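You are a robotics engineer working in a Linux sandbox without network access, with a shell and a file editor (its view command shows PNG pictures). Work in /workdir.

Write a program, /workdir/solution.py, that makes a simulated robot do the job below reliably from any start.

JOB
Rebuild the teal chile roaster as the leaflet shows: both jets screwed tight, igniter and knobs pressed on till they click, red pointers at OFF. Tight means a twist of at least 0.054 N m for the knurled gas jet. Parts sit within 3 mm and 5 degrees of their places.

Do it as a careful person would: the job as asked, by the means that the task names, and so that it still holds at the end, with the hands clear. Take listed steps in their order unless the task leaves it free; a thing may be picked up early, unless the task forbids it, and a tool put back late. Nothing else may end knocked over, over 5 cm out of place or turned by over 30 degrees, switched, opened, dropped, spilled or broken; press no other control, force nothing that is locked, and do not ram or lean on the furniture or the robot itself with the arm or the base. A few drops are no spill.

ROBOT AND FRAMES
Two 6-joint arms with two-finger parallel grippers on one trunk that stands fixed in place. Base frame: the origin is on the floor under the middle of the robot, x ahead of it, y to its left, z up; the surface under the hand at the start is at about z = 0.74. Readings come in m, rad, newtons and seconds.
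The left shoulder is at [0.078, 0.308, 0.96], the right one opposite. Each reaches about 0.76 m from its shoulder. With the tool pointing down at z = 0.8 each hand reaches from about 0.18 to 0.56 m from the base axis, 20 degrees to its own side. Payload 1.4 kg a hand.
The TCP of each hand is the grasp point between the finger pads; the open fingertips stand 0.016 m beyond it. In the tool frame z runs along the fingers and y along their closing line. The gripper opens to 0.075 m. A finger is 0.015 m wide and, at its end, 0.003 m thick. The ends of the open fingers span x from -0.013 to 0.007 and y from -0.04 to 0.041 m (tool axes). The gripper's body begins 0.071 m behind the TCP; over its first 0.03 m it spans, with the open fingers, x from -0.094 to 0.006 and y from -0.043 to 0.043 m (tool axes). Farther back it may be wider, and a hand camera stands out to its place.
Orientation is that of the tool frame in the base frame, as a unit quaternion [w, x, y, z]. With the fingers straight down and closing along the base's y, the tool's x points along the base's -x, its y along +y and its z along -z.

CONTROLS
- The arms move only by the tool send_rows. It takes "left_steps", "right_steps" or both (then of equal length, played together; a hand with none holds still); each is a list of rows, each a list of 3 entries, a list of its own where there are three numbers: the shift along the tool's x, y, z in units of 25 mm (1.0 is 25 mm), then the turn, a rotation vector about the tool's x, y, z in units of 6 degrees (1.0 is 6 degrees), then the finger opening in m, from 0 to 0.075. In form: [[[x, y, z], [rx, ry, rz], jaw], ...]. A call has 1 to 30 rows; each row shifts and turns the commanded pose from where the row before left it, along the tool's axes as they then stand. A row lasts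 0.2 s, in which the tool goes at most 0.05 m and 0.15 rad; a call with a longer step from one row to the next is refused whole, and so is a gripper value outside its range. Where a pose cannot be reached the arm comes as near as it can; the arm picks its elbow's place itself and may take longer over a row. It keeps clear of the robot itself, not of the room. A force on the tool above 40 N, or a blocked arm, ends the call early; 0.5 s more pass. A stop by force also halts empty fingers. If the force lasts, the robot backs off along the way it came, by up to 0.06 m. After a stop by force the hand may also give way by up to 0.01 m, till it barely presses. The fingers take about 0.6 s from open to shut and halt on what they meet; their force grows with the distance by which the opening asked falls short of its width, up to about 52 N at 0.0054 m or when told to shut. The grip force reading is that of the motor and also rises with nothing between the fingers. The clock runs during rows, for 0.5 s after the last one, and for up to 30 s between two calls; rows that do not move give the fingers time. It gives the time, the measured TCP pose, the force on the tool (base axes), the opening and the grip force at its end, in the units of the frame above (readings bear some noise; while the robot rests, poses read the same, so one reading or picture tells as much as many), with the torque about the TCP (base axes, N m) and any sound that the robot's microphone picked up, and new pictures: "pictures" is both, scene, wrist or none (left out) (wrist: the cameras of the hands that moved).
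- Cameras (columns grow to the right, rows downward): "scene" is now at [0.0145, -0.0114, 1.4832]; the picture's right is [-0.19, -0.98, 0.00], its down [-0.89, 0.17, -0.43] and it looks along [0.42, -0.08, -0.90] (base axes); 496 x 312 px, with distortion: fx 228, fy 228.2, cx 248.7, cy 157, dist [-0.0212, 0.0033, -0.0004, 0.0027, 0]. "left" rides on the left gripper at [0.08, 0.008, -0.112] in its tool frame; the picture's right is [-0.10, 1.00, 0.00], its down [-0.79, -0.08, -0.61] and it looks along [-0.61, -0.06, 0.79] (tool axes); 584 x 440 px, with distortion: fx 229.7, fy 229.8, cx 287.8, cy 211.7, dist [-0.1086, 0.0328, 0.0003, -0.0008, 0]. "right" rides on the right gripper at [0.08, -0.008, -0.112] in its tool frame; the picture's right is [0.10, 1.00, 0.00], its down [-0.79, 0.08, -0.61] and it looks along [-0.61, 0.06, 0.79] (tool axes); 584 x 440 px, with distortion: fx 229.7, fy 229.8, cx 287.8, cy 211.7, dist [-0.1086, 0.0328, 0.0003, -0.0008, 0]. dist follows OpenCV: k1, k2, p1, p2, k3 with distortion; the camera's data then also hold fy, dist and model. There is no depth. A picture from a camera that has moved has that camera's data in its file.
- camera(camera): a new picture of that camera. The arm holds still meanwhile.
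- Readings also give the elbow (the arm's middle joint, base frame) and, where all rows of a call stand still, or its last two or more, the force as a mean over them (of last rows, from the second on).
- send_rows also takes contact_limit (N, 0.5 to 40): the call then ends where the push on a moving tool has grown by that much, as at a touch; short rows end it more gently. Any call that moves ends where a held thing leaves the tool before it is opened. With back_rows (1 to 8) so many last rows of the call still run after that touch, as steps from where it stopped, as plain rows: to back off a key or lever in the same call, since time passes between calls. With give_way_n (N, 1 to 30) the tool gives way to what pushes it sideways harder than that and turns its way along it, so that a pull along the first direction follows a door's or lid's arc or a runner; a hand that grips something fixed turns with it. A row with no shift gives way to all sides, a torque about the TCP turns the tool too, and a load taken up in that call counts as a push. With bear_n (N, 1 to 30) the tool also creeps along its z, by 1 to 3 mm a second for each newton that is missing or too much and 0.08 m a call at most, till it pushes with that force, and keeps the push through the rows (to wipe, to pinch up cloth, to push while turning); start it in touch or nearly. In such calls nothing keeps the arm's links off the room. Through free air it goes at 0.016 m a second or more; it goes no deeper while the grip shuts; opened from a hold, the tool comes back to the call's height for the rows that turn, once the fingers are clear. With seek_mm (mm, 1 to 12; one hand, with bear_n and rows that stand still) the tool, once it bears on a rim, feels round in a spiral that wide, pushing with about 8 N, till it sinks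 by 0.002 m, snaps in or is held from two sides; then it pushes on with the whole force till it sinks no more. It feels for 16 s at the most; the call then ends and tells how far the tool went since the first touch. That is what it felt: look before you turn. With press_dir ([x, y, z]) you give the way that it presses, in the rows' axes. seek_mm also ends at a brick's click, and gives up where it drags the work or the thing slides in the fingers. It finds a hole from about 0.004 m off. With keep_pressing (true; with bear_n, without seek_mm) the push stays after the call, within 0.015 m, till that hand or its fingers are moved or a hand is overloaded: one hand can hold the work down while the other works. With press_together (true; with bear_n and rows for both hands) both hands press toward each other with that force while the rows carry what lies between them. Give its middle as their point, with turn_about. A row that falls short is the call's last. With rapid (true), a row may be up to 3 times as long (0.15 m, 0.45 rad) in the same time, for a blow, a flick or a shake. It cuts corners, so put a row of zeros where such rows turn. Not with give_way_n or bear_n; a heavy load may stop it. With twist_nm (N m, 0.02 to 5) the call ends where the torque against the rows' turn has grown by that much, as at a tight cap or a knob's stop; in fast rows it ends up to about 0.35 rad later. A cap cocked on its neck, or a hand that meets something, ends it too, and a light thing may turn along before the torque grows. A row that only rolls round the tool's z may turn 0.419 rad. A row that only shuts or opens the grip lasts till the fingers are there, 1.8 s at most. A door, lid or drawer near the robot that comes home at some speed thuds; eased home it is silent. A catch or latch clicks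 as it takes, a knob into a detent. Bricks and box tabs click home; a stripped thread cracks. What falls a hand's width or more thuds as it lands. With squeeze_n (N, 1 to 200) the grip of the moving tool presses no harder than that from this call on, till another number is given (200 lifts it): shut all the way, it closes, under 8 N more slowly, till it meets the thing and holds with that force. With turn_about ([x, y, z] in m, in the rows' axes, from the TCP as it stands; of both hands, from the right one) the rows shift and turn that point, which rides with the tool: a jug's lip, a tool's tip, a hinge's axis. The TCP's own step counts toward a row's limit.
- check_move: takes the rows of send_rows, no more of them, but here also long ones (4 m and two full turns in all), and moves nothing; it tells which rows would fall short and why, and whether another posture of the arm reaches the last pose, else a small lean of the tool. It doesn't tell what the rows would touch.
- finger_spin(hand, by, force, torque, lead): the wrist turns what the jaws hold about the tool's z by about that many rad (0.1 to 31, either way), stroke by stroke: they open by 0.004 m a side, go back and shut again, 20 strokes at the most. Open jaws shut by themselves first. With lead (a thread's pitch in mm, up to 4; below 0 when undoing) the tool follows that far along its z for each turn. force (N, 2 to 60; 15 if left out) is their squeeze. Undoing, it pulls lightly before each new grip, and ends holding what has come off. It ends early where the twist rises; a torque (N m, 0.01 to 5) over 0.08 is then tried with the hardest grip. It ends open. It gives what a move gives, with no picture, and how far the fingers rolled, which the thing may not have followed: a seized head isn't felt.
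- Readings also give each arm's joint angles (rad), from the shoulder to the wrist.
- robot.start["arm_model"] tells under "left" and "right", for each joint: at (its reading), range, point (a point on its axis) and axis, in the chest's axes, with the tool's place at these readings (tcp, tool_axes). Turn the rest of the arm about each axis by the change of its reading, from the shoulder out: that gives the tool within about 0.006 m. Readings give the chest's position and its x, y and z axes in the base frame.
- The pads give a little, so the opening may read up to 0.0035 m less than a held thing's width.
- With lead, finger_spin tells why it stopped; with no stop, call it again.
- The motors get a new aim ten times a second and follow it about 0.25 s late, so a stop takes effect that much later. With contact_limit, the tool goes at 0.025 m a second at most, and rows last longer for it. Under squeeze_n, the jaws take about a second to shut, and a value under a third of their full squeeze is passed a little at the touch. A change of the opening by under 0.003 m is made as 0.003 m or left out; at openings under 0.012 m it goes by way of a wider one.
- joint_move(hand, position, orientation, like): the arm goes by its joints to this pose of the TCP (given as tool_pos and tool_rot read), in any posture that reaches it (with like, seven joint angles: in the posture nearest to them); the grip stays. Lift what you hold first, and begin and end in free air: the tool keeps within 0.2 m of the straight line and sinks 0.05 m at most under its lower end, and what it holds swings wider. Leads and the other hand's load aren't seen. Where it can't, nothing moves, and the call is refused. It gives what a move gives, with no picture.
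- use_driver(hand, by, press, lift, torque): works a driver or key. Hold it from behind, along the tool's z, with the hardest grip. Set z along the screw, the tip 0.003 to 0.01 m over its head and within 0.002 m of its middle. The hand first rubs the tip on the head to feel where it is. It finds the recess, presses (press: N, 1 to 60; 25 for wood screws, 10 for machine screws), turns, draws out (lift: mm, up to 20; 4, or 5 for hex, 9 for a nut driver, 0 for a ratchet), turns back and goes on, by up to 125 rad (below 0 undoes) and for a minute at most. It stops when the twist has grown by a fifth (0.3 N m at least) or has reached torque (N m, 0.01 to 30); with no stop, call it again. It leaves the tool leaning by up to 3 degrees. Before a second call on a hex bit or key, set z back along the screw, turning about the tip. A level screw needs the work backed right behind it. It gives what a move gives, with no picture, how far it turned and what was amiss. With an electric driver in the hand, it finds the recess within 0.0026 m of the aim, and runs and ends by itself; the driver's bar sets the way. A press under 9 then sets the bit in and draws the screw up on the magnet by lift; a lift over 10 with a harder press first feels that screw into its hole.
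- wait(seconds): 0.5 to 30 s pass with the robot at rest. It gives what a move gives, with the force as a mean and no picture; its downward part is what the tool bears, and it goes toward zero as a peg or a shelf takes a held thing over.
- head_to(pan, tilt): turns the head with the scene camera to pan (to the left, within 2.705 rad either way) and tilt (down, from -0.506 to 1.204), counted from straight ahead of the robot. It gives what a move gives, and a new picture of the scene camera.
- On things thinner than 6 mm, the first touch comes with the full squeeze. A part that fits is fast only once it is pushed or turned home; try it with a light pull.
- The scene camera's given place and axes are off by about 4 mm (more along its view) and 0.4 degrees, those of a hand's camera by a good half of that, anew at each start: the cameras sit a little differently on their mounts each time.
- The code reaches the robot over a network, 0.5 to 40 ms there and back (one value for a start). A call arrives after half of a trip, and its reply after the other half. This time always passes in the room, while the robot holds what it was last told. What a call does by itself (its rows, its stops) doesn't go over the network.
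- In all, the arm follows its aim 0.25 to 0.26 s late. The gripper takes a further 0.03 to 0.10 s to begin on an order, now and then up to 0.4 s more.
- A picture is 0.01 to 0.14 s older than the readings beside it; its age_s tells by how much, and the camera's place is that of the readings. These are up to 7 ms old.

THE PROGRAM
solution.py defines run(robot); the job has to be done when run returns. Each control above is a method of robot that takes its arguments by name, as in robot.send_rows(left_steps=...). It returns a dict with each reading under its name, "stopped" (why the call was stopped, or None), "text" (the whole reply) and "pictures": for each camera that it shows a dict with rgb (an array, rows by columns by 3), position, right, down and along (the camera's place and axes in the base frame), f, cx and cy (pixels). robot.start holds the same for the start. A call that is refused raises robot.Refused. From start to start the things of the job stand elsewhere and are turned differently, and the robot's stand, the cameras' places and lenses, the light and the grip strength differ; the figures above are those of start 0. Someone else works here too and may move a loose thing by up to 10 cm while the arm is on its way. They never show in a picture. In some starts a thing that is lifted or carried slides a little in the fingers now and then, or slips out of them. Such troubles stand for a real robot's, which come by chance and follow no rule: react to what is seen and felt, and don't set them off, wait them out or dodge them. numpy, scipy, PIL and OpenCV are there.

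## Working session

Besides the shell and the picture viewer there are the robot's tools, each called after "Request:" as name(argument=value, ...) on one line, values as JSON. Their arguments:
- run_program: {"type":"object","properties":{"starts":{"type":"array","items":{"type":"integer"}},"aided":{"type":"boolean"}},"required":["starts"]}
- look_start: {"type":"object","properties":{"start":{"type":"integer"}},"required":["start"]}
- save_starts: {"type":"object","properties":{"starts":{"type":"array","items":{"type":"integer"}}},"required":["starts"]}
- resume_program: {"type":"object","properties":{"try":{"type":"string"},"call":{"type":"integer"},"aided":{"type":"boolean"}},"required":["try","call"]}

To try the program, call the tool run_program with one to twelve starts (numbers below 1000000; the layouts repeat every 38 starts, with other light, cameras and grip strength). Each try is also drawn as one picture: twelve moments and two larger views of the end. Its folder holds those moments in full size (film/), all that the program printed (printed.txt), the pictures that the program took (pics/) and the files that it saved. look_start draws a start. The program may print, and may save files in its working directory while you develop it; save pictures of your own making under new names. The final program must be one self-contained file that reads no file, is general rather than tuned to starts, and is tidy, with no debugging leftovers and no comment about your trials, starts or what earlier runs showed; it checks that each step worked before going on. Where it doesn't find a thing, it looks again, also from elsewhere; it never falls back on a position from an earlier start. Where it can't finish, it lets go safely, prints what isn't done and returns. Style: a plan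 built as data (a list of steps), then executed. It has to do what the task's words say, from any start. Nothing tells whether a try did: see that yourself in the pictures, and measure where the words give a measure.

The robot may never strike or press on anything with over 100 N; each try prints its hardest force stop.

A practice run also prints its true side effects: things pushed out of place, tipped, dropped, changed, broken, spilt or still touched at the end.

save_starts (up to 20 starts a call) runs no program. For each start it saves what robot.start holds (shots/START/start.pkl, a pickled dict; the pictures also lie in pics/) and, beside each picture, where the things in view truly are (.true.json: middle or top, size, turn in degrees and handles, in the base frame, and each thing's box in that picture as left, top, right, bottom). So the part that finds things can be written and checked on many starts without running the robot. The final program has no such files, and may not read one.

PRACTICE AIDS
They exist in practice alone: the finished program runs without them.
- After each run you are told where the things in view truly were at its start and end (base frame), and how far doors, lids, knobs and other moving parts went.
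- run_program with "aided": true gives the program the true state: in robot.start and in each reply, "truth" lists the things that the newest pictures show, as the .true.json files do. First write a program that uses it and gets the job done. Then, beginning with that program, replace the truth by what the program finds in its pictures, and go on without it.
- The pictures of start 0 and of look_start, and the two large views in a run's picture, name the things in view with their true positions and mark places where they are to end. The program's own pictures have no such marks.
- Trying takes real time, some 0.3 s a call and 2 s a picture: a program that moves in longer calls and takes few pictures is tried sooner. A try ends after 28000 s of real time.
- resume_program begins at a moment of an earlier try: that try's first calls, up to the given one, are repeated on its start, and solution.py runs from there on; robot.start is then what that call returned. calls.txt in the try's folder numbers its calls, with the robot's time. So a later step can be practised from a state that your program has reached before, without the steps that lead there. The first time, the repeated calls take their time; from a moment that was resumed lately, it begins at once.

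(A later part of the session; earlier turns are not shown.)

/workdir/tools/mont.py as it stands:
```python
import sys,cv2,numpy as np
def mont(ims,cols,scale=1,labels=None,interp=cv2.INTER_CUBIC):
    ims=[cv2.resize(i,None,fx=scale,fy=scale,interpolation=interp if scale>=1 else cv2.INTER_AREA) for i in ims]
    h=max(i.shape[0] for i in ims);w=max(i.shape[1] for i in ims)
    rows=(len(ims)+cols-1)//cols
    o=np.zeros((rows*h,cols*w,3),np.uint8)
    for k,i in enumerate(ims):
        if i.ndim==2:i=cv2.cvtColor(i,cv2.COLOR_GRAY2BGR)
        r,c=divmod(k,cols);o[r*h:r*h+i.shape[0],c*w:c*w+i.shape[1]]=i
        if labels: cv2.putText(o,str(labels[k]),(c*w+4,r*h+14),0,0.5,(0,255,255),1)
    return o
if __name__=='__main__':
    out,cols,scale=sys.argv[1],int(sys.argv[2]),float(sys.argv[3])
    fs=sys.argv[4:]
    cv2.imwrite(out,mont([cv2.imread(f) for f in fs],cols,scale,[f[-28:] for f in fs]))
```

```bash
cd /workdir; cat src/80_bench.py src/82_route.py
```

```text
# --------------------------------------------------------------- the bench

TABLE_PLACES = grid((490, 0), (330, 570), 3).reshape(-1, 3)
ARMS_APART = 145.0    # the robot keeps the middles of its arms about so far from each other
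VIEW_ATTITUDES = np.array([hand_pose((0, 0, 0), yaw, lean) @ at(0, 0, 0, roll)
                           for yaw in range(-75, 76, 25) for lean in range(0, 61, 5)
                           for roll in range(-90, 91, 30)])


class Bench:
    """Both arms, and what their cameras have told about the things on the table."""

    def __init__(self, robot):
        self.robot, self.calibration = robot, Calibration()
        self.arms = [Arm(robot, side, self.calibration) for side in SHOULDER]
        self.loose = []     # parts that lie about
        self.fitted = []    # steps whose parts sit on their seats
        self.rejected = []  # steps whose parts were found to sit badly, once for each time
        self.last_place = {}    # where each kind of part was last known to be
        self.surveyed = False    # whether the roaster has been looked for since it was last seen

    @property
    def roaster(self):
        return self.calibration.place(ROASTER)

    @property
    def carrier(self):
        """The arm that holds a part, if any does."""
        return next((arm for arm in self.arms if arm.load), None)

    def fixtures(self, without=None):
        return ([(landmark.shape, self.calibration.place(landmark)) for landmark in LANDMARKS]
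                + [(step.kind.shape, self.roaster @ step.seat) for step in self.fitted
                   if step is not without])

    def bodies(self, without=None):
        poses = {part: part.pose for part in self.loose}
        poses.update({arm.load: arm.pose @ arm.held for arm in self.arms if arm.load})
        return self.fixtures(without) + [(part.kind.shape, pose) for part, pose in poses.items()
                                         if part is not without]

    def around(self, arm, without=None):
        """What lies in an arm's view or way. That includes the other hand while it holds something."""
        return self.bodies(without) + self.busy_hand(self.other(arm))

    def busy_hand(self, arm):
        return [(hand_shape(round(arm.width)), arm.pose), (CAMERA_BODY, arm.pose)] if arm.load else []

    def relief(self, without=None, arm=None):
        bodies = self.around(arm, arm.load) if arm else self.bodies(without)
        if arm and self.other(arm).load:
            bodies.append((self.other(arm).airspace(), np.eye(4)))
        return Relief([*bodies, (KEEP_OUT, self.calibration.place(BOARD))])

    def free_seats(self, kind):
        return [self.roaster @ step.seat for step in PLAN
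                if step.kind is kind and step not in self.fitted]

    def homes(self, kind):
        return [self.calibration.place(STAND) @ home for home in kind.homes]

    def other(self, arm):
        return self.arms[arm is self.arms[0]]

    def nearer_arm(self, point):
        return min(self.arms, key=lambda arm: norm(point - SHOULDER[arm.side]))

    # Moving the cameras

    def park(self, arm):
        sign = np.sign(SHOULDER[arm.side][1])
        pose = hand_pose((250, 450 * sign, 960), 40 * sign, 10)
        if norm(arm.pose[:3, 3] - pose[:3, 3]) > 60:
            arm.travel(pose, self.relief(arm=arm))

    def move(self, arm, pose):
        """Bring an arm to a pose. The other one makes way, unless it holds something to be seen."""
        if not self.other(arm).load:
            self.park(self.other(arm))
        arm.travel(pose, self.relief(arm=arm))

    def viewpoint(self, arm, point, distance, direction):
        """A pose from which the hand camera sees a point past the fingers, about so."""
        other, attitudes = self.other(arm), at(0, 0, 0, arm.heading(point)) @ VIEW_ATTITUDES
        sights = attitudes[:, :3, :3] @ (-0.27, 0, 0.96)
        slant = np.degrees(np.arccos(np.clip(sights @ direction / norm(direction), -1, 1)))
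        slant += 60 * (cast(self.busy_hand(other), point, -sights)[1] == FINGER)
        relief, points, options = self.relief(arm=arm), arm.outline(), []
        for back in range(0, 121, 30):
            poses = attitudes.copy()
            poses[:, :3, 3] = point - (distance + back) * sights - poses[:, :3, :3] @ arm.mount[:3, 3]
            cost = slant + 0.15 * back + 3 * arm.strain(poses) + 3 * norm(arm.angles(poses) - arm.q)
            if other.load:
                gap = norm(skeleton(arm.side, poses)[:, :, None] - skeleton(other.side, other.pose)).min((1, 2))
                cost[gap < ARMS_APART] = np.inf
            cost[relief.clearance(poses, points, 22) < 20] = np.inf
            options.append((cost.min(), poses[cost.argmin()]))
        cost, pose = min(options, key=lambda option: option[0])
        if cost == np.inf:
            raise Unseen("no view of the place can be reached")
        return pose

    def look(self, arm, point, distance, direction=(0, 0, -1)):
        if not arm.load:
            arm.jaw = 75.0
        self.move(arm, self.viewpoint(arm, point, distance, np.array(direction)))
        arm.play([arm.command])
        return self.shoot(arm)

    def shoot(self, arm):
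        """Take a picture and correct the calibration by the landmarks in it."""
        shot = arm.shoot(self.around(arm))
        shot.landmarks = [landmark for landmark in LANDMARKS if self.sight(arm, shot, landmark)]
        self.surveyed &= ROASTER not in shot.landmarks
        return shot

    # Landmarks

    def sight(self, arm, shot, landmark, reach=0):
        """Measure a landmark where it is expected, or up to so far from there."""
        calibration = self.calibration
        calibration.doubt(landmark, 0.15, 0.04)
        expected = calibration.place(landmark)
        H = calibration.sensitivity(arm.side, arm.q, expected[:3, 3], landmark)
        doubt = calibration.spread(H)
        try:
            fits = [fit_edges(shot, landmark, expected, 4 * doubt, (6, 4, 2, 2))]
            if fits[0].score < 0.65:
                fits += [fit_edges(shot, landmark, expected, 4 * doubt, (16, 12, 8, 6, 4, 2, 2))]
            if reach and fits[-1].score < 0.55:
                fits += [fit_edges(shot, landmark, guess, 4 * doubt + spread(10, 1, 0.2, 3),
                                   (10, 8, 6, 4, 3, 2, 2))
                         for guess in landmark.candidates(shot, expected, reach, reach / 10,
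                                                          range(-9, 10, 3), 5)]
        except Unseen:
            return False
        fit = max(fits, key=lambda fit: fit.score)
        seen = twist(fit.pose, expected)
        surprise = seen @ inv(doubt) @ seen
        note("sight " + landmark.name, shot, landmark, fit, seen, surprise)
        if fit.count < 60 or fit.score < np.interp(surprise, (8, 15, 30, 31), (0.32, 0.42, 0.42, 0.55)):
            return False
        if surprise > 30:
            calibration.doubt(landmark, norm(seen[:2]), abs(np.degrees(seen[5])))
        calibration.update(H, seen, fit.information / (4 if landmark is ROASTER else 16))
        arm.locate(shot, self.around(arm))
        return True

    def survey_roaster(self, arm):
        for distance, direction in ((240, (0, 0, -1)), (320, (0, 0, -1)), (220, (1, 0, -2))):
            shot = self.look(arm, carry(self.roaster, (-30, 0, 0)), distance, direction)
            if ROASTER in shot.landmarks or self.sight(arm, shot, ROASTER, 55):
                self.surveyed = True
                return
        self.find_landmarks()
        raise Trouble("the roaster was not where it had been")

    def find_landmarks(self):
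        """Find the roaster, the board and the stand with the head's camera."""
        for arm in self.arms:
            self.park(arm)
        missing = list(LANDMARKS)
        for pan, tilt in ((0, 0.95), (0.35, 0.85), (-0.35, 0.85)):
            picture = self.robot.head_to(pan=pan, tilt=tilt)["pictures"]["scene"]
            shot = Shot(picture, camera_pose(picture))
            for landmark in list(missing):
                fit = overview(shot, landmark)
                note("overview " + landmark.name, shot, landmark, fit)
                if fit.score > 0.35:
                    self.calibration.put(landmark, fit.pose, 8, 1.5)
                    missing.remove(landmark)
            if not missing:
                return
        raise Trouble(f"the {missing[0].name} is not in sight")

    def place_lens(self, arm):
        """Measure where the hand camera sits, by its own fingers over the bare table."""
        sign = np.sign(SHOULDER[arm.side][1])
        for y in (300, 360, 240):
            self.move(arm, hand_pose((260, y * sign, 910), -90 * sign))
            shot, hand = arm.shoot([]), arm.pose
            fit = fit_edges(shot, Fingers(arm.width), hand, spread(3, 3, 0.01, 0.01), (10, 6, 4, 2, 2))
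            note("fingers", shot, None, fit, (inv(fit.pose) @ hand)[:3, 3])
            if fit.score > 0.55:
                arm.lens_shift += (inv(fit.pose) @ hand)[:3, 3]
                return
        raise Trouble(f"the {arm.side} fingers can't be made out")

    # Parts

    def rest(self, kind, pose):
        """The pose in which a part would lie about here, and whether it would lie level."""
        seats = [seat for seat in self.free_seats(kind) if abs(seat[2, 3] - pose[2, 3]) < 3]
        for home in self.homes(kind) + seats:
            if norm(home[:2, 3] - pose[:2, 3]) < 6 and pose[2, 2] > 0.98:
                return at(*pose[:2, 3], home[2, 3], yaw_of(pose)), True
        if (rest := kind.rest_like(pose)) is not None:
            ground, placed, under = Relief(self.fixtures()), pose @ inv(rest), carry(rest, kind.surface)
            high = ground.height(carry(placed, under[under[:, 2] < 2])).max()
            borne = ground.height(circle(placed[:3, 3], 4, 3)).min() > high - 1
            if borne and abs(high - placed[2, 3]) < 5 and tilt_of(placed) < kind.lean + 2:
                return at(*placed[:2, 3], high, yaw_of(placed)) @ rest, True
        return pose, False

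    def examine(self, arm, shot, kind, pose):
        """Fit a part to a picture, starting from about this pose."""
        def fit(pose, reaches, aslant):
            pose, level = (pose, False) if aslant else self.rest(kind, pose)
            doubt = spread(6, 0.5, 0.5, 8) if level else spread(6, 5, 8, 8)
            return fit_edges(shot, kind, pose, doubt + arm.spread_at(pose[:3, 3]), reaches)

        def turned_fit(pose, aslant):
            return fit(kind.best_turn(shot, fit(pose, (9, 6, 4, 3, 2), aslant).pose)[0], (3, 2, 2), aslant)

        first = turned_fit(pose, False)
        if 0.25 < first.score < 0.6 and (second := turned_fit(first.pose, True)).score > first.score + 0.15:
            return second
        return first

    def remeasure(self, arm, shot, part):
        """Fit a known part anew, or forget it if the picture does not show it there."""
        fit = best_nearby(lambda pose: self.examine(arm, shot, part.kind, pose), part.pose)
        note("again " + part.kind.name, shot, part.kind, fit)
        if fit.score > (0.3 if norm((fit.pose - part.pose)[:3, 3]) < 4 else 0.45):
            part.pose = self.rest(part.kind, fit.pose)[0]
        else:
            self.forget(part)
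        return fit

    def forget(self, part):
        self.loose.remove(part)
        self.last_place[part.kind] = part.pose[:3, 3]

    def missing(self, kind):
        there = self.loose + self.fitted + [arm.load for arm in self.arms if arm.load]
        return kind.count - sum(thing.kind is kind for thing in there)

    def take_stock(self, arm, shot):
        """Measure the known parts in a picture anew, and look for those that are missing."""
        shot.blank(self.fixtures())
        for part in [part for part in self.loose if part.kind.in_view(shot, part.pose, 20)]:
            self.remeasure(arm, shot, part)
        arm.locate(shot, self.bodies())
        shot.blank(self.bodies())
        for kind in KINDS:
            seats = [seat @ at(0, 0, 0, turn) for seat in self.free_seats(kind) for turn in kind.spare_turns]
            self.admit(arm, shot, kind, self.homes(kind) + seats)
            if self.missing(kind):
                places = self.open_places(shot)
                self.admit(arm, shot, kind, [guess for rest in kind.rests for guess in
                                             kind.guesses(shot, headings(rest, ROUND, 15), places, 4)])

    def open_places(self, shot):
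        """Places in a picture where no known part lies."""
        places = TABLE_PLACES.copy()
        places[:, 2] = Relief(self.fixtures()).height(places)
        places = places[(self.relief().height(places) == places[:, 2]) & (norm(places - shot.eye) < 420)]
        return places[shot.inside(shot.project(places))]

    def admit(self, arm, shot, kind, guesses):
        """Take on the missing parts that a picture shows near these guesses, the clearest first."""
        def evidence(fit):
            return fit.score + kind.likeness(shot, fit.pose)[0]

        fits = [self.examine(arm, shot, kind, kind.best_turn(shot, guess)[0]) for guess in guesses
                if self.missing(kind) and kind.in_view(shot, guess)]
        for fit in sorted(fits, key=evidence, reverse=True):
            note("stock " + kind.name, shot, kind, fit, evidence(fit))
            new = all(norm((part.pose - fit.pose)[:3, 3]) > 10 for part in self.loose if part.kind is kind)
            clear = fit.score > 0.45 and evidence(fit) > kind.enough and kind.best_turn(shot, fit.pose)[1]
            if new and clear and self.missing(kind):
                self.loose.append(Part(kind, self.rest(kind, fit.pose)[0]))
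                arm.locate(shot, self.bodies())
                shot.blank([(kind.shape, fit.pose)])

    def survey_parts(self):
        for landmark, x in ((STAND, -20), (STAND, 160), (BOARD, -110), (BOARD, 70)):
            point = carry(self.calibration.place(landmark), (x, 0, 10))
            arm = self.nearer_arm(point)
            self.take_stock(arm, self.look(arm, point, 260))

    def search(self, kind):
        """The loose parts of a kind. If none is known, look over the table, nearest places first."""
        near = self.last_place.get(kind, self.roaster[:3, 3])
        points = grid((460, 0), (220, 420), (220, 210)).reshape(-1, 3) + (0, 0, TABLE + 20)
        points = [near, *sorted(points, key=lambda point: norm(point - near))]
        while not (parts := [part for part in self.loose if part.kind is kind]):
            if not points:
                raise Trouble(f"no {kind.name} is to be found")
            arm = self.nearer_arm(points[0])
            self.take_stock(arm, self.look(arm, points.pop(0), 260))
        return parts

    def inspect(self, arm, kind, pose):
        """Measure a part on the roaster from two sides. Gives its pose there, if it was seen."""
        doubt, seen = spread(3, 3, 4, 5), False
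        for side in (-1, 1):
            middle = carry(self.roaster @ pose, kind.surface.mean(0))
            shot = self.look(arm, middle, 150 + kind.radius, (0.3, 0.8 * side, -1))
            guess = self.roaster @ pose
            fit = best_nearby(lambda start: fit_edges(shot, kind, guess, doubt, (8, 5, 3, 2, 2), start), guess)
            note("inspect " + kind.name, shot, kind, fit)
            if fit.score > 0.4:
                pose, seen = inv(self.roaster) @ fit.pose, True
                doubt = inv(inv(doubt) + fit.information / 4) + spread(0.4, 0.4, 0.4, 0.4)
        return pose if seen else None


def best_nearby(fit_from, pose):
    """The fit from a pose or, if that one is poor, from a little to the side if that is better."""
    fit = fit_from(pose)
    if fit.score > 0.7:
        return fit
    others = [fit_from(at(*shift, 0) @ pose) for shift in ((5, 0), (-5, 0), (0, 5), (0, -5))]
    return max([fit, *others], key=lambda other: other.score + 0.05 * (other is fit))


def overview(shot, landmark):
    """The best fit of a landmark anywhere in a picture of the whole table."""
    fits = [Fit(None, 0.0, 0, None)]
    for yaw in (0, 180) if landmark is ROASTER else (0,):
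        middle = at(520, 0, landmark.level, yaw)
        for rough in landmark.candidates(shot, middle, (200, 420), 12, (-5, 5), 2):
            fits += [fit_edges(shot, landmark, guess, spread(10, 2, 0.5, 5), (6, 4, 3, 2, 2))
                     for guess in landmark.candidates(shot, rough, 16, 4, range(-15, 16, 3), 1)]
    return max(fits, key=lambda fit: fit.score)


# ----------------------------------------------------- planning the grasps

EXTRA_MOVE = 25.0    # the cost of setting a part down once more
CRAMPED, HOPELESS = 80.0, 200.0


def hand_costs(arm, poses, opening, relief):
    """What it costs to bring the open hand down to each of these poses."""
    lean = np.degrees(np.arccos(np.clip(-poses[..., 2, 2], -1, 1)))
    gaze = np.degrees(np.arccos(np.clip(poses[..., 2, :3] @ (0.54, 0, -0.84), -1, 1)))
    cost = (arm.strain(poses) + 0.5 * np.minimum(arm.strain(drawn_back(poses, 25)), 100)
            + 0.15 * lean + 0.3 * np.maximum(0, gaze - 80))
    for pose in arm.failures:
        cost += np.interp(norm(carry(poses, HAND_CORNERS) - carry(pose, HAND_CORNERS)).max(-1), (20, 45), (30, 0))
    near = (cost < np.inf) & (lean < 74)
    tips, rest = hand_points(opening)
    for points, margin, room, price in ((tips, 1, 1.5, 100), (tips, 2, 0, 2), (tips, 4, 0, 0.5),
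                                        (rest, 4, 3, 30), (rest, 9, 15, 0.5)):
        lack = np.maximum(0, room - relief.clearance(poses[near], points, margin))
        cost[near] += price * np.minimum(lack, 10)
    return np.where(near, cost, np.inf)


class Route:
    """The cheapest way of a part to its seat, if need be with a new grasp on the way."""

    def __init__(self, bench, part, step):
        self.part, self.kind, self.arm = part, part.kind, bench.carrier
        self.relief = bench.relief(without=part)
        self.ways = list(itertools.product(bench.arms, self.kind.grips))
        self.stations = [bench.roaster @ step.seat]
        self.solve()
        if self.cost > EXTRA_MOVE + 10:
            self.stations += self.spare_seats(bench) + self.spare_places(bench)
            self.solve()

    def spare_seats(self, bench):
        others = [other.pose for other in bench.loose if other is not self.part]
        return [seat @ at(0, 0, 0, turn) for seat in bench.free_seats(self.kind)
                if all(norm((seat - pose)[:3, 3]) > 20 for pose in others)
                for turn in self.kind.spare_turns]

    def spare_places(self, bench):
        """Poses on bare table near the robot."""
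        radius, rest = self.kind.radius, self.kind.rest_like(self.part.pose)
        places = grid((380, 0), (160, 420), 20).reshape(-1, 3) + (0, 0, TABLE)
        places = places[(self.relief.height(places, radius + 25) == TABLE) & (places[:, 0] > 180 + radius)]
        if len(places) == 0 or rest is None:
            return []
        crowding = sum(self.relief.height(places, radius + more) > TABLE for more in (50, 80))
        merit = -abs(places[:, 0] - 300) - abs(abs(places[:, 1]) - 200) / 2 - 60 * crowding
        return [frame(places[k]) @ attitude for k in best_apart(places, merit, 120, 5)
                for attitude in headings(rest, self.kind.symmetry, 30)]

    def costs(self, arm, grip, pose, grasps, relief):
        """Rows for the part's equal turns, and columns for the grasps."""
        return grip.risk + hand_costs(arm, pose @ self.kind.turns[:, None] @ grasps, grip.opening, relief)

    def solve(self):
        """Find what it costs to go on from each station, and from that the best next move."""
        tables = [np.array([self.costs(arm, grip, station, grip.poses, self.relief).min(0)
                            for station in self.stations]) for arm, grip in self.ways]
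        onward = np.r_[0, np.full(len(self.stations) - 1, np.inf)]
        for _ in range(4):
            after = [(1.5 * table + onward[:, None]).min(0) for table in tables]
            again = np.min([(table + then).min(1) for table, then in zip(tables, after)], 0)
            onward = np.minimum(onward, again + EXTRA_MOVE)
        if self.arm and self.arm.load:
            self.choose_station(onward)
        else:
            self.choose_grasp(after)

    def choose_grasp(self, after):
        options = []
        for (arm, grip), then in zip(self.ways, after):
            cost = self.costs(arm, grip, self.part.pose, grip.poses, self.relief) + then
            turn, grasp = np.unravel_index(cost.argmin(), cost.shape)
            options.append((cost.min(), arm, grip, self.kind.turns[turn] @ grip.poses[grasp]))
        self.cost, self.arm, self.grip, self.grasp = min(options, key=lambda option: option[0])

    def choose_station(self, onward):
        """Where to set the part down as it now sits in the hand, and at which of its equal turns."""
        cost = np.array([self.costs(self.arm, self.arm.hold, station, inv(self.arm.held)[None], self.relief)
                         for station in self.stations])[..., 0] * 1.5 + onward[:, None]
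        station, turn = np.unravel_index(cost.argmin(), cost.shape)
        self.cost, self.final = cost.min(), station == 0
        self.station = self.stations[station] @ self.kind.turns[turn]


RAKE = Grip(np.array([at(-gap, 0, 7) @ frame(w=(0, np.radians(tilt), 0)) @ pinch((9, 0, 0), yaw, lean)
                      for gap in (3, 5, 7) for tilt in (0, 10) for yaw in (90, 270) for lean in (-15, 0, 15, 30)]),
            0, 18)


def plan_rake(bench, part):
    """Cost, arm, first pose and pull of the best way to roll a lying part to where it can be taken."""
    kind, relief, options = part.kind, bench.relief(without=part), []
    middle = carry(part.pose, kind.shape[0].core().mean(0))
    ground = at(*middle[:2], middle[2] - kind.radius, yaw_of(part.pose @ inv(ALONG_X)))
    for arm, heading in itertools.product(bench.arms, (60, 75, 90, 105, 120, 240, 255, 270, 285, 300)):
        way = (ground @ at(0, 0, 0, heading))[:3, 0]
        starts = np.vstack([ground @ at(x, 0, 0, heading) @ RAKE.poses for x in (-6, 0, 6)])
        lead = np.tile(carry(RAKE.poses, PADS[:3, 3][None])[:, 0, 0], 3)
        first = hand_costs(arm, starts, RAKE.opening, relief) + 3 * lead + 0.1 * abs(heading % 180 - 90)
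        worst = 0
        for length in (8, 13, 20, 30, 42) if first.min() < 2 * HOPELESS else ():
            pull = frame(length * way)
            worst = np.maximum(worst, hand_costs(arm, pull @ starts, RAKE.opening, relief))
            cost = first + worst + min(
                hand_costs(arm, pull @ part.pose @ grip.poses, grip.opening, relief).min() for grip in kind.grips)
            options.append((cost.min() - 0.1 * length, arm, starts[cost.argmin()], pull))
    return min(options, key=lambda option: option[0], default=(np.inf, None, None, None))
```

```bash
cd /workdir; cat src/84_skills.py src/90_plan.py src/95_run.py
```

```text
# --------------------------------------------------------- moving the parts

# Where to try around a seat, in units of its play, along and across the camera's view.
HOPS = [(0, 0), (1.2, 0), (-1.2, 0), (0.6, 1), (-0.6, -1), (0.6, -1), (-0.6, 1),
        (0, 0), (2.4, 0), (-2.4, 0), (1.8, 1), (-1.8, -1), (1.8, -1), (-1.8, 1), (0, 2), (0, -2)]


def clear_height(grip, grasp, top):
    """By how much the fingers have to rise from a grasp to be clear of what they straddle."""
    return top + 9 - carry(grasp, hand_points(grip.opening)[0])[:, 2].min()


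def top_of(kind, pose):
    return carry(pose, kind.surface)[:, 2].max()


def hover(bench, arm, grip, pose):
    """Bring the open hand to rest at a pose above a grasp, and take a picture."""
    arm.jaw = grip.opening
    bench.move(arm, pose)
    arm.settle(pose, tries=1)
    return bench.shoot(arm)


def reach_down(arm, grasp, height):
    """Bring the open hand down to a grasp from that height."""
    if norm((drawn_back(grasp, height) - arm.pose)[:2, 3]) > 2:
        arm.settle(drawn_back(grasp, height), 1.5, 2, PADS[:3, 3])
    arm.line(grasp)
    arm.settle(grasp, 0.8, 3, PADS[:3, 3])
    note("reached", twist(arm.pose, grasp))
    if arm.pose[2, 3] > grasp[2, 3] + 4:
        arm.failures.append(grasp)
        raise Trouble("something is in the fingers' way")


def close_on(arm, grip, grasp, height):
    """Go down to a grasp and take hold. Gives the pose of the still open hand."""
    reach_down(arm, grasp, height)
    reached = arm.pose
    arm.grip(0, squeeze_n=grip.squeeze)
    note("gripped", arm.width, grip.width, twist(arm.pose, grasp))
    if not grip.fits(arm.width):
        arm.failures.append(grasp)
        raise Trouble("the fingers did not close on the part")
    return reached


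def let_go(arm, grip, height):
    arm.relax()
    arm.grip(grip.opening)
    arm.load = None
    arm.line(drawn_back(arm.pose, height))


def approach(bench, arm, part, grip, grasp):
    """Measure a part anew from above a grasp on it. Gives the hand's pose for it and the height."""
    planned = part.pose @ grasp
    height = clear_height(grip, planned, top_of(part.kind, part.pose))
    pose = bench.remeasure(arm, hover(bench, arm, grip, drawn_back(planned, height)), part).pose @ grasp
    moved = twist(pose, planned)
    if part not in bench.loose or norm(moved[:3]) > 12 or norm(moved[3:]) > 0.25:
        raise Trouble(f"the {part.kind.name} is not where it was")
    return pose, height


def pick(bench, route):
    arm, part, grip = route.arm, route.part, route.grip
    grasp, height = approach(bench, arm, part, grip, route.grasp)
    bench.forget(part)
    reached = close_on(arm, grip, grasp, height)
    # The fingers square the part up between them, but not along their faces.
    offset = twist(inv(reached @ PADS) @ grasp @ PADS, np.eye(4)) * (1, 0, 1, 0, 1, 0)
    arm.load, arm.hold, arm.weight = part, grip, part.kind.weight
    arm.held = PADS @ nudge(np.eye(4), offset) @ inv(route.grasp @ PADS)
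    arm.line(raised(arm.pose, part.kind.lift + 10))


def rake(bench, part):
    """Roll a lying part out into the open, with one fingertip behind it and the other ahead."""
    cost, arm, start, pull = plan_rake(bench, part)
    note("rake", cost, start, pull)
    if cost > 2 * HOPELESS:
        bench.forget(part)
        raise Trouble(f"no finger gets behind the {part.kind.name}")
    start, height = approach(bench, arm, part, RAKE, inv(part.pose) @ start)
    reach_down(arm, start, height)
    arm.line(pull @ start, 4)
    arm.settle(pull @ start, tries=1)
    part.pose = pull @ part.pose
    arm.line(raised(arm.pose, height + 10))
    bench.remeasure(arm, bench.shoot(arm), part)


def fetch(bench, step):
    """Take up the part for a step that is easiest to bring to its seat, or first set it free."""
    route = min((Route(bench, part, step) for part in bench.search(step.kind)),
                key=lambda route: route.cost)
    note("route", route.cost, route.arm.side, route.part.pose, route.part.pose @ route.grasp)
    if route.cost > CRAMPED and tilt_of(route.part.pose) > 80 and step.kind in (JET, IGNITER):
        rake(bench, route.part)
    elif route.cost < HOPELESS:
        pick(bench, route)
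    else:
        bench.forget(route.part)
        raise Trouble(f"the {step.kind.name} lies where no hand can take it")


def fit_load(arm, shot, slides, turns, reaches):
    """Fit the part in a hand to a picture. It may have moved between the pads by about so much."""
    def fit(held, start=None):
        lever = np.eye(6)
        lever[:3, 3:] = np.cross(np.eye(3), (held - PADS)[:3, 3]).T
        lever = np.kron(np.eye(2), arm.pose[:3, :3]) @ lever * np.r_[slides, np.radians(turns)]
        return fit_edges(shot, kind, arm.pose @ held, lever @ lever.T, reaches, start)

    kind, before = arm.load.kind, arm.held
    best = best_nearby(lambda start: fit(before, start), arm.pose @ before)
    if best.score < 0.55 and kind in (SUPPORT, SCREEN):
        swung = max((fit(pivoted(before, angle)) for angle in range(-48, 49, 6)), key=lambda fit: fit.score)
        best = swung if swung.score > best.score + 0.1 else best
    note("load " + kind.name, shot, kind, best, twist(inv(arm.pose) @ best.pose, arm.held))
    if best.score > 0.4:
        arm.held = inv(arm.pose) @ best.pose
    if norm(twist(arm.held, before)[3:]) > 0.2:
        raise Trouble(f"the {kind.name} has turned in the fingers")


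def watch_load(bench, arm, distance, *fitting):
    """Fit an arm's load to a picture that the other hand takes from the side, if it can."""
    watcher, load = bench.other(arm), arm.pose @ arm.held
    face = load[:3, 1] if arm.load.kind is SUPPORT else np.array([0, 1, 0])
    face = face * np.sign(face @ (0.3, np.sign(SHOULDER[arm.side][1]), 0))
    with suppress(Unseen):
        shot = bench.look(watcher, load[:3, 3], distance, face + (0.2, 0, -0.9))
        bench.park(watcher)
        if shot.landmarks:
            fit_load(arm, shot, *fitting)


def measure_load(bench, arm):
    """Fit the part in the hand. Its own camera sees a support edge on, and little of the screen."""
    shot, kind = bench.shoot(arm), arm.load.kind
    if not arm.hold.fits(arm.width):
        raise Trouble(f"the {kind.name} is no longer in the hand")
    if kind is SUPPORT:
        watch_load(bench, arm, 240, (3, 0.1, 3), (0.1, 3, 0.1), (6, 4, 3, 2, 2))
    else:
        fit_load(arm, shot, (2, 0.7, 1.2), (1.5, 3, 2), (9, 6, 4, 3, 2, 2))
    if kind is SCREEN and (arm.pose @ arm.held - arm.pose)[1, 3] * np.sign(SHOULDER[arm.side][1]) < -50:
        watch_load(bench, arm, 270, (3, 3, 3), (3, 3, 2), (12, 9, 6, 4, 3, 2, 2))
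    return shot


def take_aim(bench, arm, pose, aside):
    """Bring the load to a pose, measuring it so far to the side of there. Gives a picture from there."""
    spot = min((pose @ at(0, y, 0) for y in (aside, -aside)), key=arm.strain)
    if arm.load.kind is SCREEN:
        # It may swing down on the way, so it is looked at while that still does no harm.
        bench.move(arm, raised(spot, 80))
        arm.play([arm.command])
        measure_load(bench, arm)
        arm.line(spot)
    else:
        bench.move(arm, spot)
    arm.settle(spot, tries=1)
    shot = measure_load(bench, arm)
    if aside:
        arm.settle(pose, tries=1)
        return bench.shoot(arm)
    return shot


def lower(arm, pose):
    """Shake the load down while it sinks, and lean on it a little. Gives the height where it stays."""
    def height():
        return (arm.pose @ arm.held - pose @ arm.held)[2, 3]

    for push, low in ((0, 2), (2.5, 0)):
        before = np.inf
        while low < height() < before - 1.5:
            before = height()
            arm.shake(arm.aim(raised(pose, max(0, before - 5)), (0, 0, -push)), 0.6)
        arm.weight = 0.0
    return height()


def put(bench, arm, station):
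    """Set the load down at a pose in the roaster's frame. If it rests too high, try around there."""
    def hand(height=0.0, shift=(0, 0)):
        return at(*shift, height) @ bench.roaster @ station @ inv(arm.held)

    part, kind, depths = arm.load, arm.load.kind, []
    on_roaster = station[2, 3] > -20
    for hop in HOPS:
        if hop == (0, 0):
            shot = take_aim(bench, arm, hand(kind.lift + 8), kind.aside * on_roaster)
        if on_roaster and ROASTER not in shot.landmarks and not bench.surveyed:
            raise Unseen("the roaster is not where it was")
        ahead = (hand() @ arm.held - shot.pose)[:2, 3]
        shift = kind.play * np.array([ahead, ahead[::-1] * (-1, 1)]).T @ hop / norm(ahead)
        arm.settle(hand(kind.lift, shift), 0.5, 4, arm.held[:3, 3])
        note("poised", bench, arm, station, shift)
        if kind is SCREEN:
            arm.settle(hand(), 0.5, 4, arm.held[:3, 3])    # nothing guides it, so it is steered all the way
            note("lowered", bench, arm, station, 0.0)
            break
        depths.append(lower(arm, hand(0, shift)))
        note("lowered", bench, arm, station, depths[-1])
        if not on_roaster or depths[-1] < max(0.55 * kind.rim, max(depths) - 0.7 * kind.rim):
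            break
        arm.weight = kind.weight
        arm.line(hand(kind.lift + 6, shift))
    else:
        arm.failures.append(hand())
        raise Trouble(f"the {kind.name} does not go into its seat")
    part.pose = arm.pose @ arm.held
    let_go(arm, arm.hold, clear_height(arm.hold, arm.pose, top_of(kind, part.pose)))
    bench.loose.append(part)
    return part


def confirm(bench, arm, step, part):
    """Look whether a part sits on its seat, and book it so."""
    pose = bench.inspect(arm, step.kind, inv(bench.roaster) @ part.pose)
    if pose is None:
        bench.forget(part)
        raise Trouble(f"the {step.kind.name} is not on its seat")
    off, turn = (pose - step.seat)[:3, 3], wrap(yaw_of(inv(step.seat) @ pose), step.kind.symmetry)
    note("confirm", off, tilt_of(pose), turn)
    part.pose = bench.roaster @ pose
    # At first the part is asked to sit well inside the 3 mm, since this measure has its own error.
    if (norm(off[:2]) > min(3.0, 2.2 + 0.25 * bench.rejected.count(step)) or tilt_of(pose) > step.kind.lean
            or abs(off[2]) > max(3, 0.4 * step.kind.rim) or (abs(turn) > 4.2 and step.kind.symmetry != ROUND)):
        bench.rejected.append(step)
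        raise Trouble(f"the {step.kind.name} does not sit right")
    bench.loose.remove(part)
    bench.fitted.append(step)


def deliver(bench, step):
    """Bring the part in the hand to its seat, or to where a hand can take it better."""
    arm = bench.carrier
    route = Route(bench, arm.load, step)
    note("station", route.cost, route.final, route.station)
    station = route.station if route.cost < 2 * HOPELESS else arm.load.pose
    part = put(bench, arm, inv(bench.roaster) @ station)
    if route.final and station is route.station:
        confirm(bench, arm, step, part)
    else:
        part.pose = bench.rest(part.kind, part.pose)[0]


# ----------------------------------------------------- fastening the parts

SWING = 109.0    # degrees that the wrist rolls to either side


def take_seated(bench, arm, grip, grasp, top):
    """Take hold of something on the roaster, by a grasp and below a top in the roaster's frame."""
    height = clear_height(grip, grasp, top)
    shot = hover(bench, arm, grip, raised(bench.roaster @ grasp, height))
    if ROASTER not in shot.landmarks and not bench.surveyed:
        raise Unseen("the roaster is not where it was")
    close_on(arm, grip, bench.roaster @ grasp, height)
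    return height


def screw(bench, step):
    """Screw a jet down in strokes of the wrist, until it holds against three fresh grips running."""
    def grasp(yaw):
        point = carry(bench.roaster @ step.seat, (0, 0, max(0.5, 3 - turned / 360)))
        return pinch(point, arm.heading(point) + yaw)

    def roll(start, angle):
        """Turn clockwise. Gives the twist in N m, as the motor and the joint's lag tell it."""
        arm.play([arm.aim(grasp(yaw)) for yaw in np.linspace(start, start - angle, angle // 8 + 2)[1:]])
        lag = (arm.command - arm.bias - arm.q)[5]
        return (arm.reply[arm.side + "_torque"][2] + lag * STIFFNESS[5] / 1000) / 2

    def regrip(yaw):
        """Open, roll back if the wrist is near its limit, and close again."""
        arm.relax()
        arm.grip(grip.opening)
        if yaw < 31 - SWING:
            arm.follow([arm.aim(grasp(back)) for back in np.linspace(yaw, SWING, 20)], 46)
            yaw = SWING
        arm.settle(grasp(yaw), 1.2, 2)
        arm.grip(0, squeeze_n=grip.squeeze)
        if not grip.fits(arm.width):
            raise Trouble("the fingers did not close on the jet")
        return yaw

    grip, turned, holds, last_hold = Grip(None, 13.7, 23, 30), 0, 0, 0
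    arm = bench.nearer_arm(carry(bench.roaster, step.seat[:3, 3]))
    take_seated(bench, arm, grip, inv(bench.roaster) @ grasp(-20), top_of(JET, step.seat))
    arm.grip(grip.opening)
    idle, yaw = np.mean([roll(start, 20) for start in (-20, -40, -60)]), -80
    while holds < 3:
        if turned > 1700:
            raise Trouble("the jet does not get tight")
        if yaw < 31 - SWING or (holds and last_hold == turned):
            yaw = regrip(yaw)
        angle = 31 if 45 < turned < 1000 and not holds else 8
        effort = roll(yaw, angle) - idle
        yaw, turned = yaw - angle, turned + angle
        if effort > 0.1:
            holds, last_hold = holds + 1, turned
        elif turned > last_hold + 32:
            holds = 0
        note("screw", turned, effort, idle, arm.width, twist(arm.pose, grasp(yaw)))
    let_go(arm, grip, 25)


def press(bench, step):
    """Push a part home, harder and harder until it clicks."""
    grip, relief = step.kind.grips[-1], bench.relief(without=step)
    grasps = (step.seat @ step.kind.turns[:, None] @ grip.poses).reshape(-1, 4, 4)
    costs = np.array([hand_costs(arm, bench.roaster @ grasps, grip.opening, relief) for arm in bench.arms])
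    side, best = np.unravel_index(costs.argmin(), costs.shape)
    arm = bench.arms[side]
    note("press", costs.min(), arm.side, bench.roaster @ grasps[best])
    height = take_seated(bench, arm, grip, grasps[best], top_of(step.kind, step.seat))
    pose, clicks = arm.pose, arm.clicks
    for force in range(8, 37, 4):
        arm.follow([arm.aim(pose, (0, 0, -force))], 15)
        arm.play([arm.command] * 2)
        note("push", force, twist(arm.pose, pose), arm.clicks - clicks)
        if arm.clicks > clicks:
            return let_go(arm, grip, height)
    raise Trouble(f"the {step.kind.name} does not click")


# ------------------------------------------------------ sliding the roaster

STRETCH = 12.0    # by so much the arm gives before the roaster follows


def drag(arm, shift):
    """Pull what the hand holds along the table, building up the force that it takes."""
    goal, force = frame(shift) @ arm.pose, 9.0
    for _ in range(14):
        left = (goal - arm.pose)[:3, 3] * (1, 1, 0)
        if left @ shift < 8 * norm(shift):
            break
        way = left / norm(left)
        pose = frame(-way * max(0, norm(left) - 20)) @ goal
        with suppress(Blocked):
            arm.follow([arm.aim(pose, way * force + (0, 0, 6))], 15)
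        force = np.clip(force + 0.15 * (pose - arm.pose)[:3, 3] @ way, 0, 17)
    note("drag", arm.pose, twist(arm.pose, goal), force, arm.width)


def towing_grasp(bench, arm):
    """A grasp on a fitting on the roaster's middle line, within reach and with room for the pull."""
    sign = -np.sign(SHOULDER[arm.side][1])
    point, yaw, grip = min([((*SOCKET, 1.0), 45 * sign, Grip(None, 18.8, 33)),
                            ((42.6, 0, 0.5), wrap(yaw_of(bench.roaster), 180) + 90 * sign, Grip(None, 4.8, 19))],
                           key=lambda hold: abs(carry(bench.roaster, hold[0])[0] - 480))
    grasps = pinches(carry(bench.roaster, point), [yaw], range(0, 50, 3))
    cost = arm.strain(grasps) + arm.strain(raised(grasps, 20)) + 0.5 * tilt_of(grasps)
    if cost.min() == np.inf:
        raise Trouble("the roaster is out of reach")
    return grip, inv(bench.roaster) @ grasps[cost.argmin()]


def bring_roaster(bench):
    """Slide the roaster straight in, to where upright hands can work on it."""
    arm = bench.nearer_arm(bench.roaster[:3, 3])
    lane = carry(bench.roaster, (-32, 0, 0))[1]
    goal = 345 if abs(yaw_of(bench.roaster)) < 90 else 320
    for _ in range(6):
        if bench.roaster[0, 3] < goal + 18:
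            return
        grip, grasp = towing_grasp(bench, arm)
        take_seated(bench, arm, grip, grasp, 9)
        start = arm.pose
        try:
            drag(arm, np.array([max(-100, goal - bench.roaster[0, 3]) - STRETCH,
                                np.clip(lane - start[1, 3], -10, 10), 0]))
            arm.relax()
        finally:
            bench.calibration.put(ROASTER, frame((arm.pose - start)[:3, 3]) @ bench.roaster, 6, 3)
        let_go(arm, grip, 35)
        if ROASTER not in bench.shoot(arm).landmarks:
            bench.survey_roaster(arm)
    raise Trouble("the roaster does not come within reach")


# ---------------------------------------------------------------- the plan

@dataclass(eq=False)
class Step:
    name: str
    kind: Kind
    seat: np.ndarray
    fasten: object = None


def slot(angle):
    return at(0, 0, 0, angle) @ at(101.65, 0, 1, 180)


PLAN = [
    Step("screw in the left gas jet", JET, at(*STUDS[0], 3), screw),
    Step("screw in the right gas jet", JET, at(*STUDS[1], 3), screw),
    Step("press in the igniter", IGNITER, at(*SOCKET, 2), press),
    Step("set the burner body over the jets", BURNER, at(0, 0, 0)),
    Step("set on the large flame ring", LARGE_RING, at(0, 0, 24)),
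    Step("set on the large flame cover", LARGE_COVER, at(0, 0, 32)),
    Step("set on the small flame ring", SMALL_RING, at(0, 0, 36)),
    Step("set on the small flame cover", SMALL_COVER, at(0, 0, 44)),
    Step("put in the back left pan support", SUPPORT, slot(45)),
    Step("put in the back right pan support", SUPPORT, slot(315)),
    Step("put in the front left pan support", SUPPORT, slot(135)),
    Step("put in the front right pan support", SUPPORT, slot(225)),
    Step("press on the left knob", KNOB, at(*STEMS[0], 3), press),
    Step("press on the right knob", KNOB, at(*STEMS[1], 3), press),
    Step("lay the screen on the supports", SCREEN, at(0, 0, 70.5, -90)),
]


# ---------------------------------------------------------- doing the plan

PATIENCE = 10    # troubles that one piece of work may meet


def get_bearings(bench):
    bench.find_landmarks()
    for arm in bench.arms:
        bench.place_lens(arm)
        bench.survey_roaster(arm)


def seat_part(bench, step):
    for _ in range(12):
        (deliver if bench.carrier else fetch)(bench, step)
        if step in bench.fitted:
            return
    raise Trouble(f"the {step.kind.name} does not get nearer to its seat")


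def recover(bench, trouble):
    """After a trouble: stop pushing, see what the hands still hold, and lift them clear."""
    for arm in bench.arms:
        arm.bias = np.zeros(6)
        if arm.pose[2, 3] > 930 and not arm.load:
            continue
        arm.relax()
        if arm.load and not arm.hold.fits(arm.width):
            bench.last_place[arm.load.kind], arm.load = np.r_[arm.pose[:2, 3], TABLE + 30], None
        arm.weight = arm.load.kind.weight if arm.load else 0.0
        if not arm.load and arm.jaw == 0:
            arm.grip(arm.width + 12)
        arm.line((raised if arm.load else drawn_back)(arm.pose, 30))
    if isinstance(trouble, Unseen):
        bench.survey_roaster(bench.carrier or bench.nearer_arm(bench.roaster[:3, 3]))


def persist(bench, work, *arguments):
    """Do a piece of work, and after a trouble go on with it from where things then stand."""
    trouble = None
    for _ in range(PATIENCE):
        try:
            if trouble:
                recover(bench, trouble)
            return work(bench, *arguments)
        except (Trouble, bench.robot.Refused) as error:
            note("TROUBLE", str(error))
            trouble = error
    raise Trouble(str(trouble))


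def stand_back(bench):
    """Put back what a hand still holds, and take both hands out of the way."""
    if bench.carrier:
        put(bench, bench.carrier, inv(bench.roaster) @ bench.carrier.load.pose)
    for arm in bench.arms:
        bench.park(arm)


def run(robot):
    bench, todo = Bench(robot), list(PLAN)
    try:
        for work in (get_bearings, bring_roaster, Bench.survey_parts):
            persist(bench, work)
        for step in PLAN:
            persist(bench, seat_part, step)
            if step.fasten:
                persist(bench, step.fasten, step)
            todo.remove(step)
    except Trouble as trouble:
        print(f"Stopped, because {trouble}. Not done:", *(step.name for step in todo), sep="\n- ")
    try:
        persist(bench, stand_back)
    except Trouble as trouble:
        print(f"The hands are not out of the way, because {trouble}.")
```

```bash
cd /workdir; cat solution.py; cat tools/fake.py; cat tools/dv.py | head -80
```

```text
import sys; sys.path.insert(0,'/workdir/tools')
from dr import *
# axis at tool (x,z), lean
TR=[(10.7,5,0),(10.7,5,35),(12.7,5,35),(14.2,5,35),(8.7,5,35),(10.7,10,35),(1.5,20,0),(1.5,22,0),(1.5,18,0),(1.5,20,35),(1.5,22,35),(8,19,35),(-10.4,14.3,35),(-12,15.7,35)]
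def body(b):
    core.persist(b,get_bearings)
    arm=b.arms[1]; grip=SCREEN.grips[0]
    def tr(): return [t for t in REC[0].truth if t['name']=='roasting screen'][0]
    def true_pose(y):
        t=tr(); return at(1000*t['centre'][0],1000*t['centre'][1],740,y+wrap(t['yaw']-y,180))@at(-36,0,0)
    b.robot.head_to(pan=-0.2,tilt=0.95)
    P=true_pose(-90)
    def take(G):
        hover(b,arm,grip,drawn_back(G,30)); arm.line(G); arm.settle(G,0.8,2); arm.grip(0,squeeze_n=200); arm.weight=2.3; arm.held=inv(G)@P
    g=min([hand_pose((130,0,26),180,0,s)@at(0,0,-3) for s in (36,-36)],key=lambda g:arm.strain(P@g))
    take(P@g); arm.line(raised(P@g,190)); Q=at(330,-130,740,-80)
    if norm(b.roaster[:2,3]-Q[:2,3])<290: Q=at(300,-300,740,-90)
    arm.line(raised(Q@g,190)); arm.line(Q@g,15); arm.settle(Q@g,1,2); let_go(arm,grip,40)
    for ax,az,lean in TR:
        b.robot.head_to(pan=-0.4,tilt=1.1); P=true_pose(-80)
        g=hand_pose((142,0,26),90,lean)@at(-ax,0,-az); grip=Grip(g[None],60,75)
        part=Part(SCREEN,P); b.loose[:]=[part]
        if arm.strain(P@g)==np.inf: say('TRIAL',(ax,az,lean),'unreachable',arm.angles(P@g)); continue
        try:
            G,h=approach(b,arm,part,grip,g); b.loose.clear()
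            reach_down(arm,G,h); e=twist(arm.pose,G); arm.grip(0,squeeze_n=200)
            w=arm.width; f=arm.reply['right_grip_force']; arm.load,arm.hold,arm.weight,arm.held=part,grip,2.3,inv(g)
            bench_shot=b.shoot(arm); keep('closed',bench_shot,arm.pose@arm.held)
            arm.line(raised(G,90)); out=[]
            arm.settle(raised(G,90),tries=1)
            shot=b.shoot(arm)
            try: fit_load(arm,shot,(2,0.7,2),(1.5,3,2),(9,6,4,3,2,2))
            except Trouble as e2: say(e2)
            for sq in (200,27,16,10):
                arm.play([arm.command]*6,squeeze_n=sq); b.robot.camera(camera='scene'); out.append(tr()['tilt'])
                if out[-1]>9: break
            say('TRIAL',(ax,az,lean),'w%.1f F%.0f'%(w,f),out,fmtw(e))
            arm.line(G,15); arm.settle(G,1,1); let_go(arm,grip,40)
        except Trouble as e: say('TRIAL',e); core.recover(b,e)
def run(robot): go(robot,body)
import sys; sys.path.insert(0,'/workdir/tools')
from dv import *
core.note=lambda *a:None
START=pickle.load(open('/workdir/shots/0/start.pkl','rb'))
def fake_bench(s,drag=True,L=None,flip=0):
    b=Bench(Fake(START)); L=L or layout(s); c=b.calibration; rng=np.random.default_rng(s)
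    R=true_roaster(L)
    if drag: R[0,3]=352 if abs(yaw_of(R))<90 else 327
    c.put(ROASTER,R,1,1)
    sup=sorted([part_pose(t) for t in L if t['name']=='pan support'],key=lambda T:T[1,3])
    S=sup[0]@at(0,109,-6); S=at(*S[:2,3],740,wrap(yaw_of(S),180)); c.put(STAND,S,1,1); c.put(BOARD,at(S[0,3]+112,S[1,3]+590,740),1,1)
    for t in L:
        if t['name'] in KINDNAMES:
            T=part_pose(t); k=kind_of(t)
            if k is IGNITER and t['tilt']>45: T=at(*(1000*np.array(t['centre'][:2])),740,t['yaw']+180*flip)@at(3,0,0)@k.rests[1]
            if k is KNOB: T=T@at(0,0,0,rng.choice([0,180]))
            if k is not SUPPORT: b.loose.append(Part(k,T))
    b.loose+=[Part(SUPPORT,h) for h in b.homes(SUPPORT)]
    for k in(JET,IGNITER):
        for h in b.homes(k):
            if b.missing(k) and all(norm((p.pose-h)[:3,3])>10 for p in b.loose): b.loose.append(Part(k,h))
    return b
def lean(T): return np.degrees(np.arccos(-T[2,2]))*(1 if T[2,0]<=0 else -1)
def plan(b,step):
    txt=''
    for n in range(5):
        r=min((Route(b,p,step) for p in b.loose if p.kind is step.kind),key=lambda r:r.cost)
        if r.cost>HOPELESS: txt+=' FAIL%.0f'%r.cost; break
        a=r.arm; W=r.part.pose@r.grasp; a.hold=r.grip; a.held=inv(r.grasp); a.load=r.part; b.loose.remove(r.part)
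        d=Route(b,r.part,step); a.load=None; b.loose.append(r.part); V=d.station@r.grasp
        txt+=('%.0f'%r.cost if n==0 else '+')+a.side[0].upper()+'%s%.0f/%.1f>%.0f'%('abc'[step.kind.grips.index(r.grip)],lean(W),a.angles(W)[2],lean(V))
        r.part.pose=d.station
        if d.final: break
    b.loose.remove(r.part); b.fitted.append(step); return txt
if __name__=='__main__':
    for s in map(int,sys.argv[1:]):
        b=fake_bench(s); t0=time.time()
        print(s,' '.join(plan(b,step) for step in PLAN),'t%.0f'%(time.time()-t0),flush=True)
"""dev helpers around core"""
import sys; sys.path.insert(0,'/workdir/tools')
from core import *
import core, pickle, glob, time, os
from mont import mont
np.set_printoptions(precision=1,suppress=True,linewidth=170)
def save(f,im): cv2.imwrite('/workdir/v/'+f,im[...,::-1])
def load(run,start='*'): return pickle.load(open(glob.glob(f'/workdir/runs/{run:03d}_*{start}/log.pkl')[0],'rb'))
def fmt(T): return '(%.1f %.1f %.1f | yaw %.1f tilt %.1f)'%(*T[:3,3],yaw_of(T),tilt_of(T))
def fmtw(d): return '(%.1f %.1f %.1f | %.1f %.1f %.1f)'%(*d[:3],*np.degrees(d[3:]))
def true_roaster(truth):
    t=[t for t in truth if t['name']=='chile roaster'][0]
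    return at(t['centre'][0]*1000,t['centre'][1]*1000,800,t['yaw']+90)@at(21.7,0,0)
def dots(im,px,col,scale,r=6):
    for q in px:
        if np.isfinite(q).all() and abs(q).max()<2000: cv2.circle(im,tuple((((q+.5)*scale-.5)*8).round().astype(int)),r,col,-1,cv2.LINE_AA,3)
def big(shot,scale=2,gamma=0.75): return cv2.resize((255*(shot.rgb/255.)**gamma).astype(np.uint8),None,fx=scale,fy=scale,interpolation=cv2.INTER_CUBIC)
def draw(shot,model,pose,scale=2,im=None):
    im=big(shot,scale) if im is None else im
    P,px,n,off,w=model.measure(shot,pose,2); ok=(w>0.2)&(abs(off)<1)
    dots(im,px[ok],(0,255,0),scale); dots(im,px[~ok],(255,0,0),scale); return im
def wire(shot,shape,pose,scale=2,im=None,col=(255,0,255),step=2,hide=True):
    im=big(shot,scale) if im is None else im
    P=carry(pose,np.vstack([s.edges(carry(inv(pose),shot.eye),step) for s in shape])[:,:3])
    if hide:
        r=P-shot.eye; P=P[cast([(shape,pose)],shot.eye,r/norm(r)[:,None])[0]>norm(r)-0.5]
    dots(im,shot.project(P),col,scale,5); return im
def crop(im,shot,p,half,scale):
    c=((shot.project(p)+.5)*scale).astype(int); h=int(half*scale)
    im=cv2.copyMakeBorder(im,4*h,4*h,4*h,4*h,cv2.BORDER_CONSTANT); c=np.clip(c,-2*h,[im.shape[1]-6*h,im.shape[0]-6*h])+4*h
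    return im[c[1]-h:c[1]+h,c[0]-h:c[0]+h]
class Fake:
    def __init__(s,start): s.start=start

class Rec:
    """records calls, keeps truth, numbers calls"""
    def __init__(s,robot): s._r=robot; s.start=robot.start; s.log=[('start',{},robot.start)]; s.n=0; s.truth=list(robot.start.get('truth') or []); s.t=0; s.notes=[]
    def __getstate__(s): return dict(start=s.start,n=s.n,truth=s.truth,t=s.t)
    def __setstate__(s,d): s.__dict__.update(d); s.log=[]; s.notes=[]
    def __getattr__(s,name):
        if name.startswith('_'): raise AttributeError(name)
        if name=='Refused': return s._r.Refused
        def f(**k):
            r=getattr(s._r,name)(**k); s.n+=1; s.log.append((name,k,r)); s.t=r.get('time_s',s.t)
            if r.get('truth'): s.truth=r['truth']
            extra=' | '.join(l for l in r['text'].split('\n') if l.strip() and not l.startswith(('left_','right_','chest','time_s','head pan','left joints','right joints')))
            if extra and name not in('camera','head_to') or r.get('stopped'): print(f'   #{s.n} t{s.t:.0f} {name}: {extra[:400]}')
            return r
        return f
REC=[None]
def say(*a): print(f'#{REC[0].n} t{REC[0].t:.0f}',*a,flush=True)
def _note(tag,*a):
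    rec=REC[0]
    if len(a)>=3 and isinstance(a[2],Fit):
        shot,model,fit=a[:3]; say(tag,fmt(fit.pose),'score %.2f n %d'%(fit.score,fit.count),*[fmtw(x) if isinstance(x,np.ndarray) and x.shape==(6,) else x for x in a[3:]])
        keep(tag,shot,fit.pose)
    else: say(tag,*[fmt(x) if isinstance(x,np.ndarray) and x.shape==(4,4) else fmtw(x) if isinstance(x,np.ndarray) and x.shape==(6,) else '%.2f'%x if isinstance(x,float) else x for x in a])
def keep(tag,shot,pose=None,**k):
    rec=REC[0]
    rec.notes.append(dict(tag=tag,n=rec.n,pic=dict(rgb=shot.rgb,f=shot.focal[0],fy=shot.focal[1],cx=shot.centre[0],cy=shot.centre[1],dist=shot.dist),cam=shot.pose.copy(),bodies=list(shot.bodies),pose=pose,truth=rec.truth,**k))
core.note=_note
def reshot(n): return Shot(n['pic'],n['cam'],n['bodies'])
def notes(run,start='*'): return pickle.load(open(glob.glob(f'/workdir/runs/{run:03d}_*{start}/notes.pkl')[0],'rb'))
def begin(robot,state=None):
    if state:
        b=pickle.load(open(glob.glob('/workdir/runs/'+state)[0],'rb')); b.robot._r=robot; REC[0]=b.robot; return b
    REC[0]=Rec(robot); return Bench(REC[0])
def mark(b,tag=''):
    pickle.dump(b,open(f'state{REC[0].n}.pkl','wb')); say('== checkpoint',tag)
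def end():
    rec=REC[0]; pickle.dump(rec.notes,open('notes.pkl','wb'))
    pickle.dump([(n,k,{a:b for a,b in r.items() if a!='pictures'}) for n,k,r in rec.log],open('log.pkl','wb'))
def things(name): return [t for t in REC[0].truth if t['name']==name]
def show(arm,tag,T=None):
    r=arm.reply; h=arm.side; J=forward(h,arm.q)[1]; W=np.linalg.solve(J.T,STIFFNESS*(arm.command-arm.bias-arm.q))
    say(tag,h,fmt(arm.pose),'' if T is None else 'err '+fmtw(twist(arm.pose,T)),'F',np.array(r.get(h+'_mean force',r[h+'_wrist_force'])),'Fk',W[:3],'Tz',r[h+'_torque'][2],'w %.1f'%arm.width,'g',r[h+'_grip_force'])
def plane(shot,T,xr,yr,res=0.2,step=10,gamma=0.6,vertical=False):
    """picture laid on the x-y plane of T (or its x-z plane), x to the right, y/z up, with a grid"""
    xs=np.arange(xr[0],xr[1],res); ys=np.arange(yr[1],yr[0],-res); X,Y=np.meshgrid(xs,ys)
    P=np.stack([X,0*X,Y] if vertical else [X,Y,0*X],-1)
```

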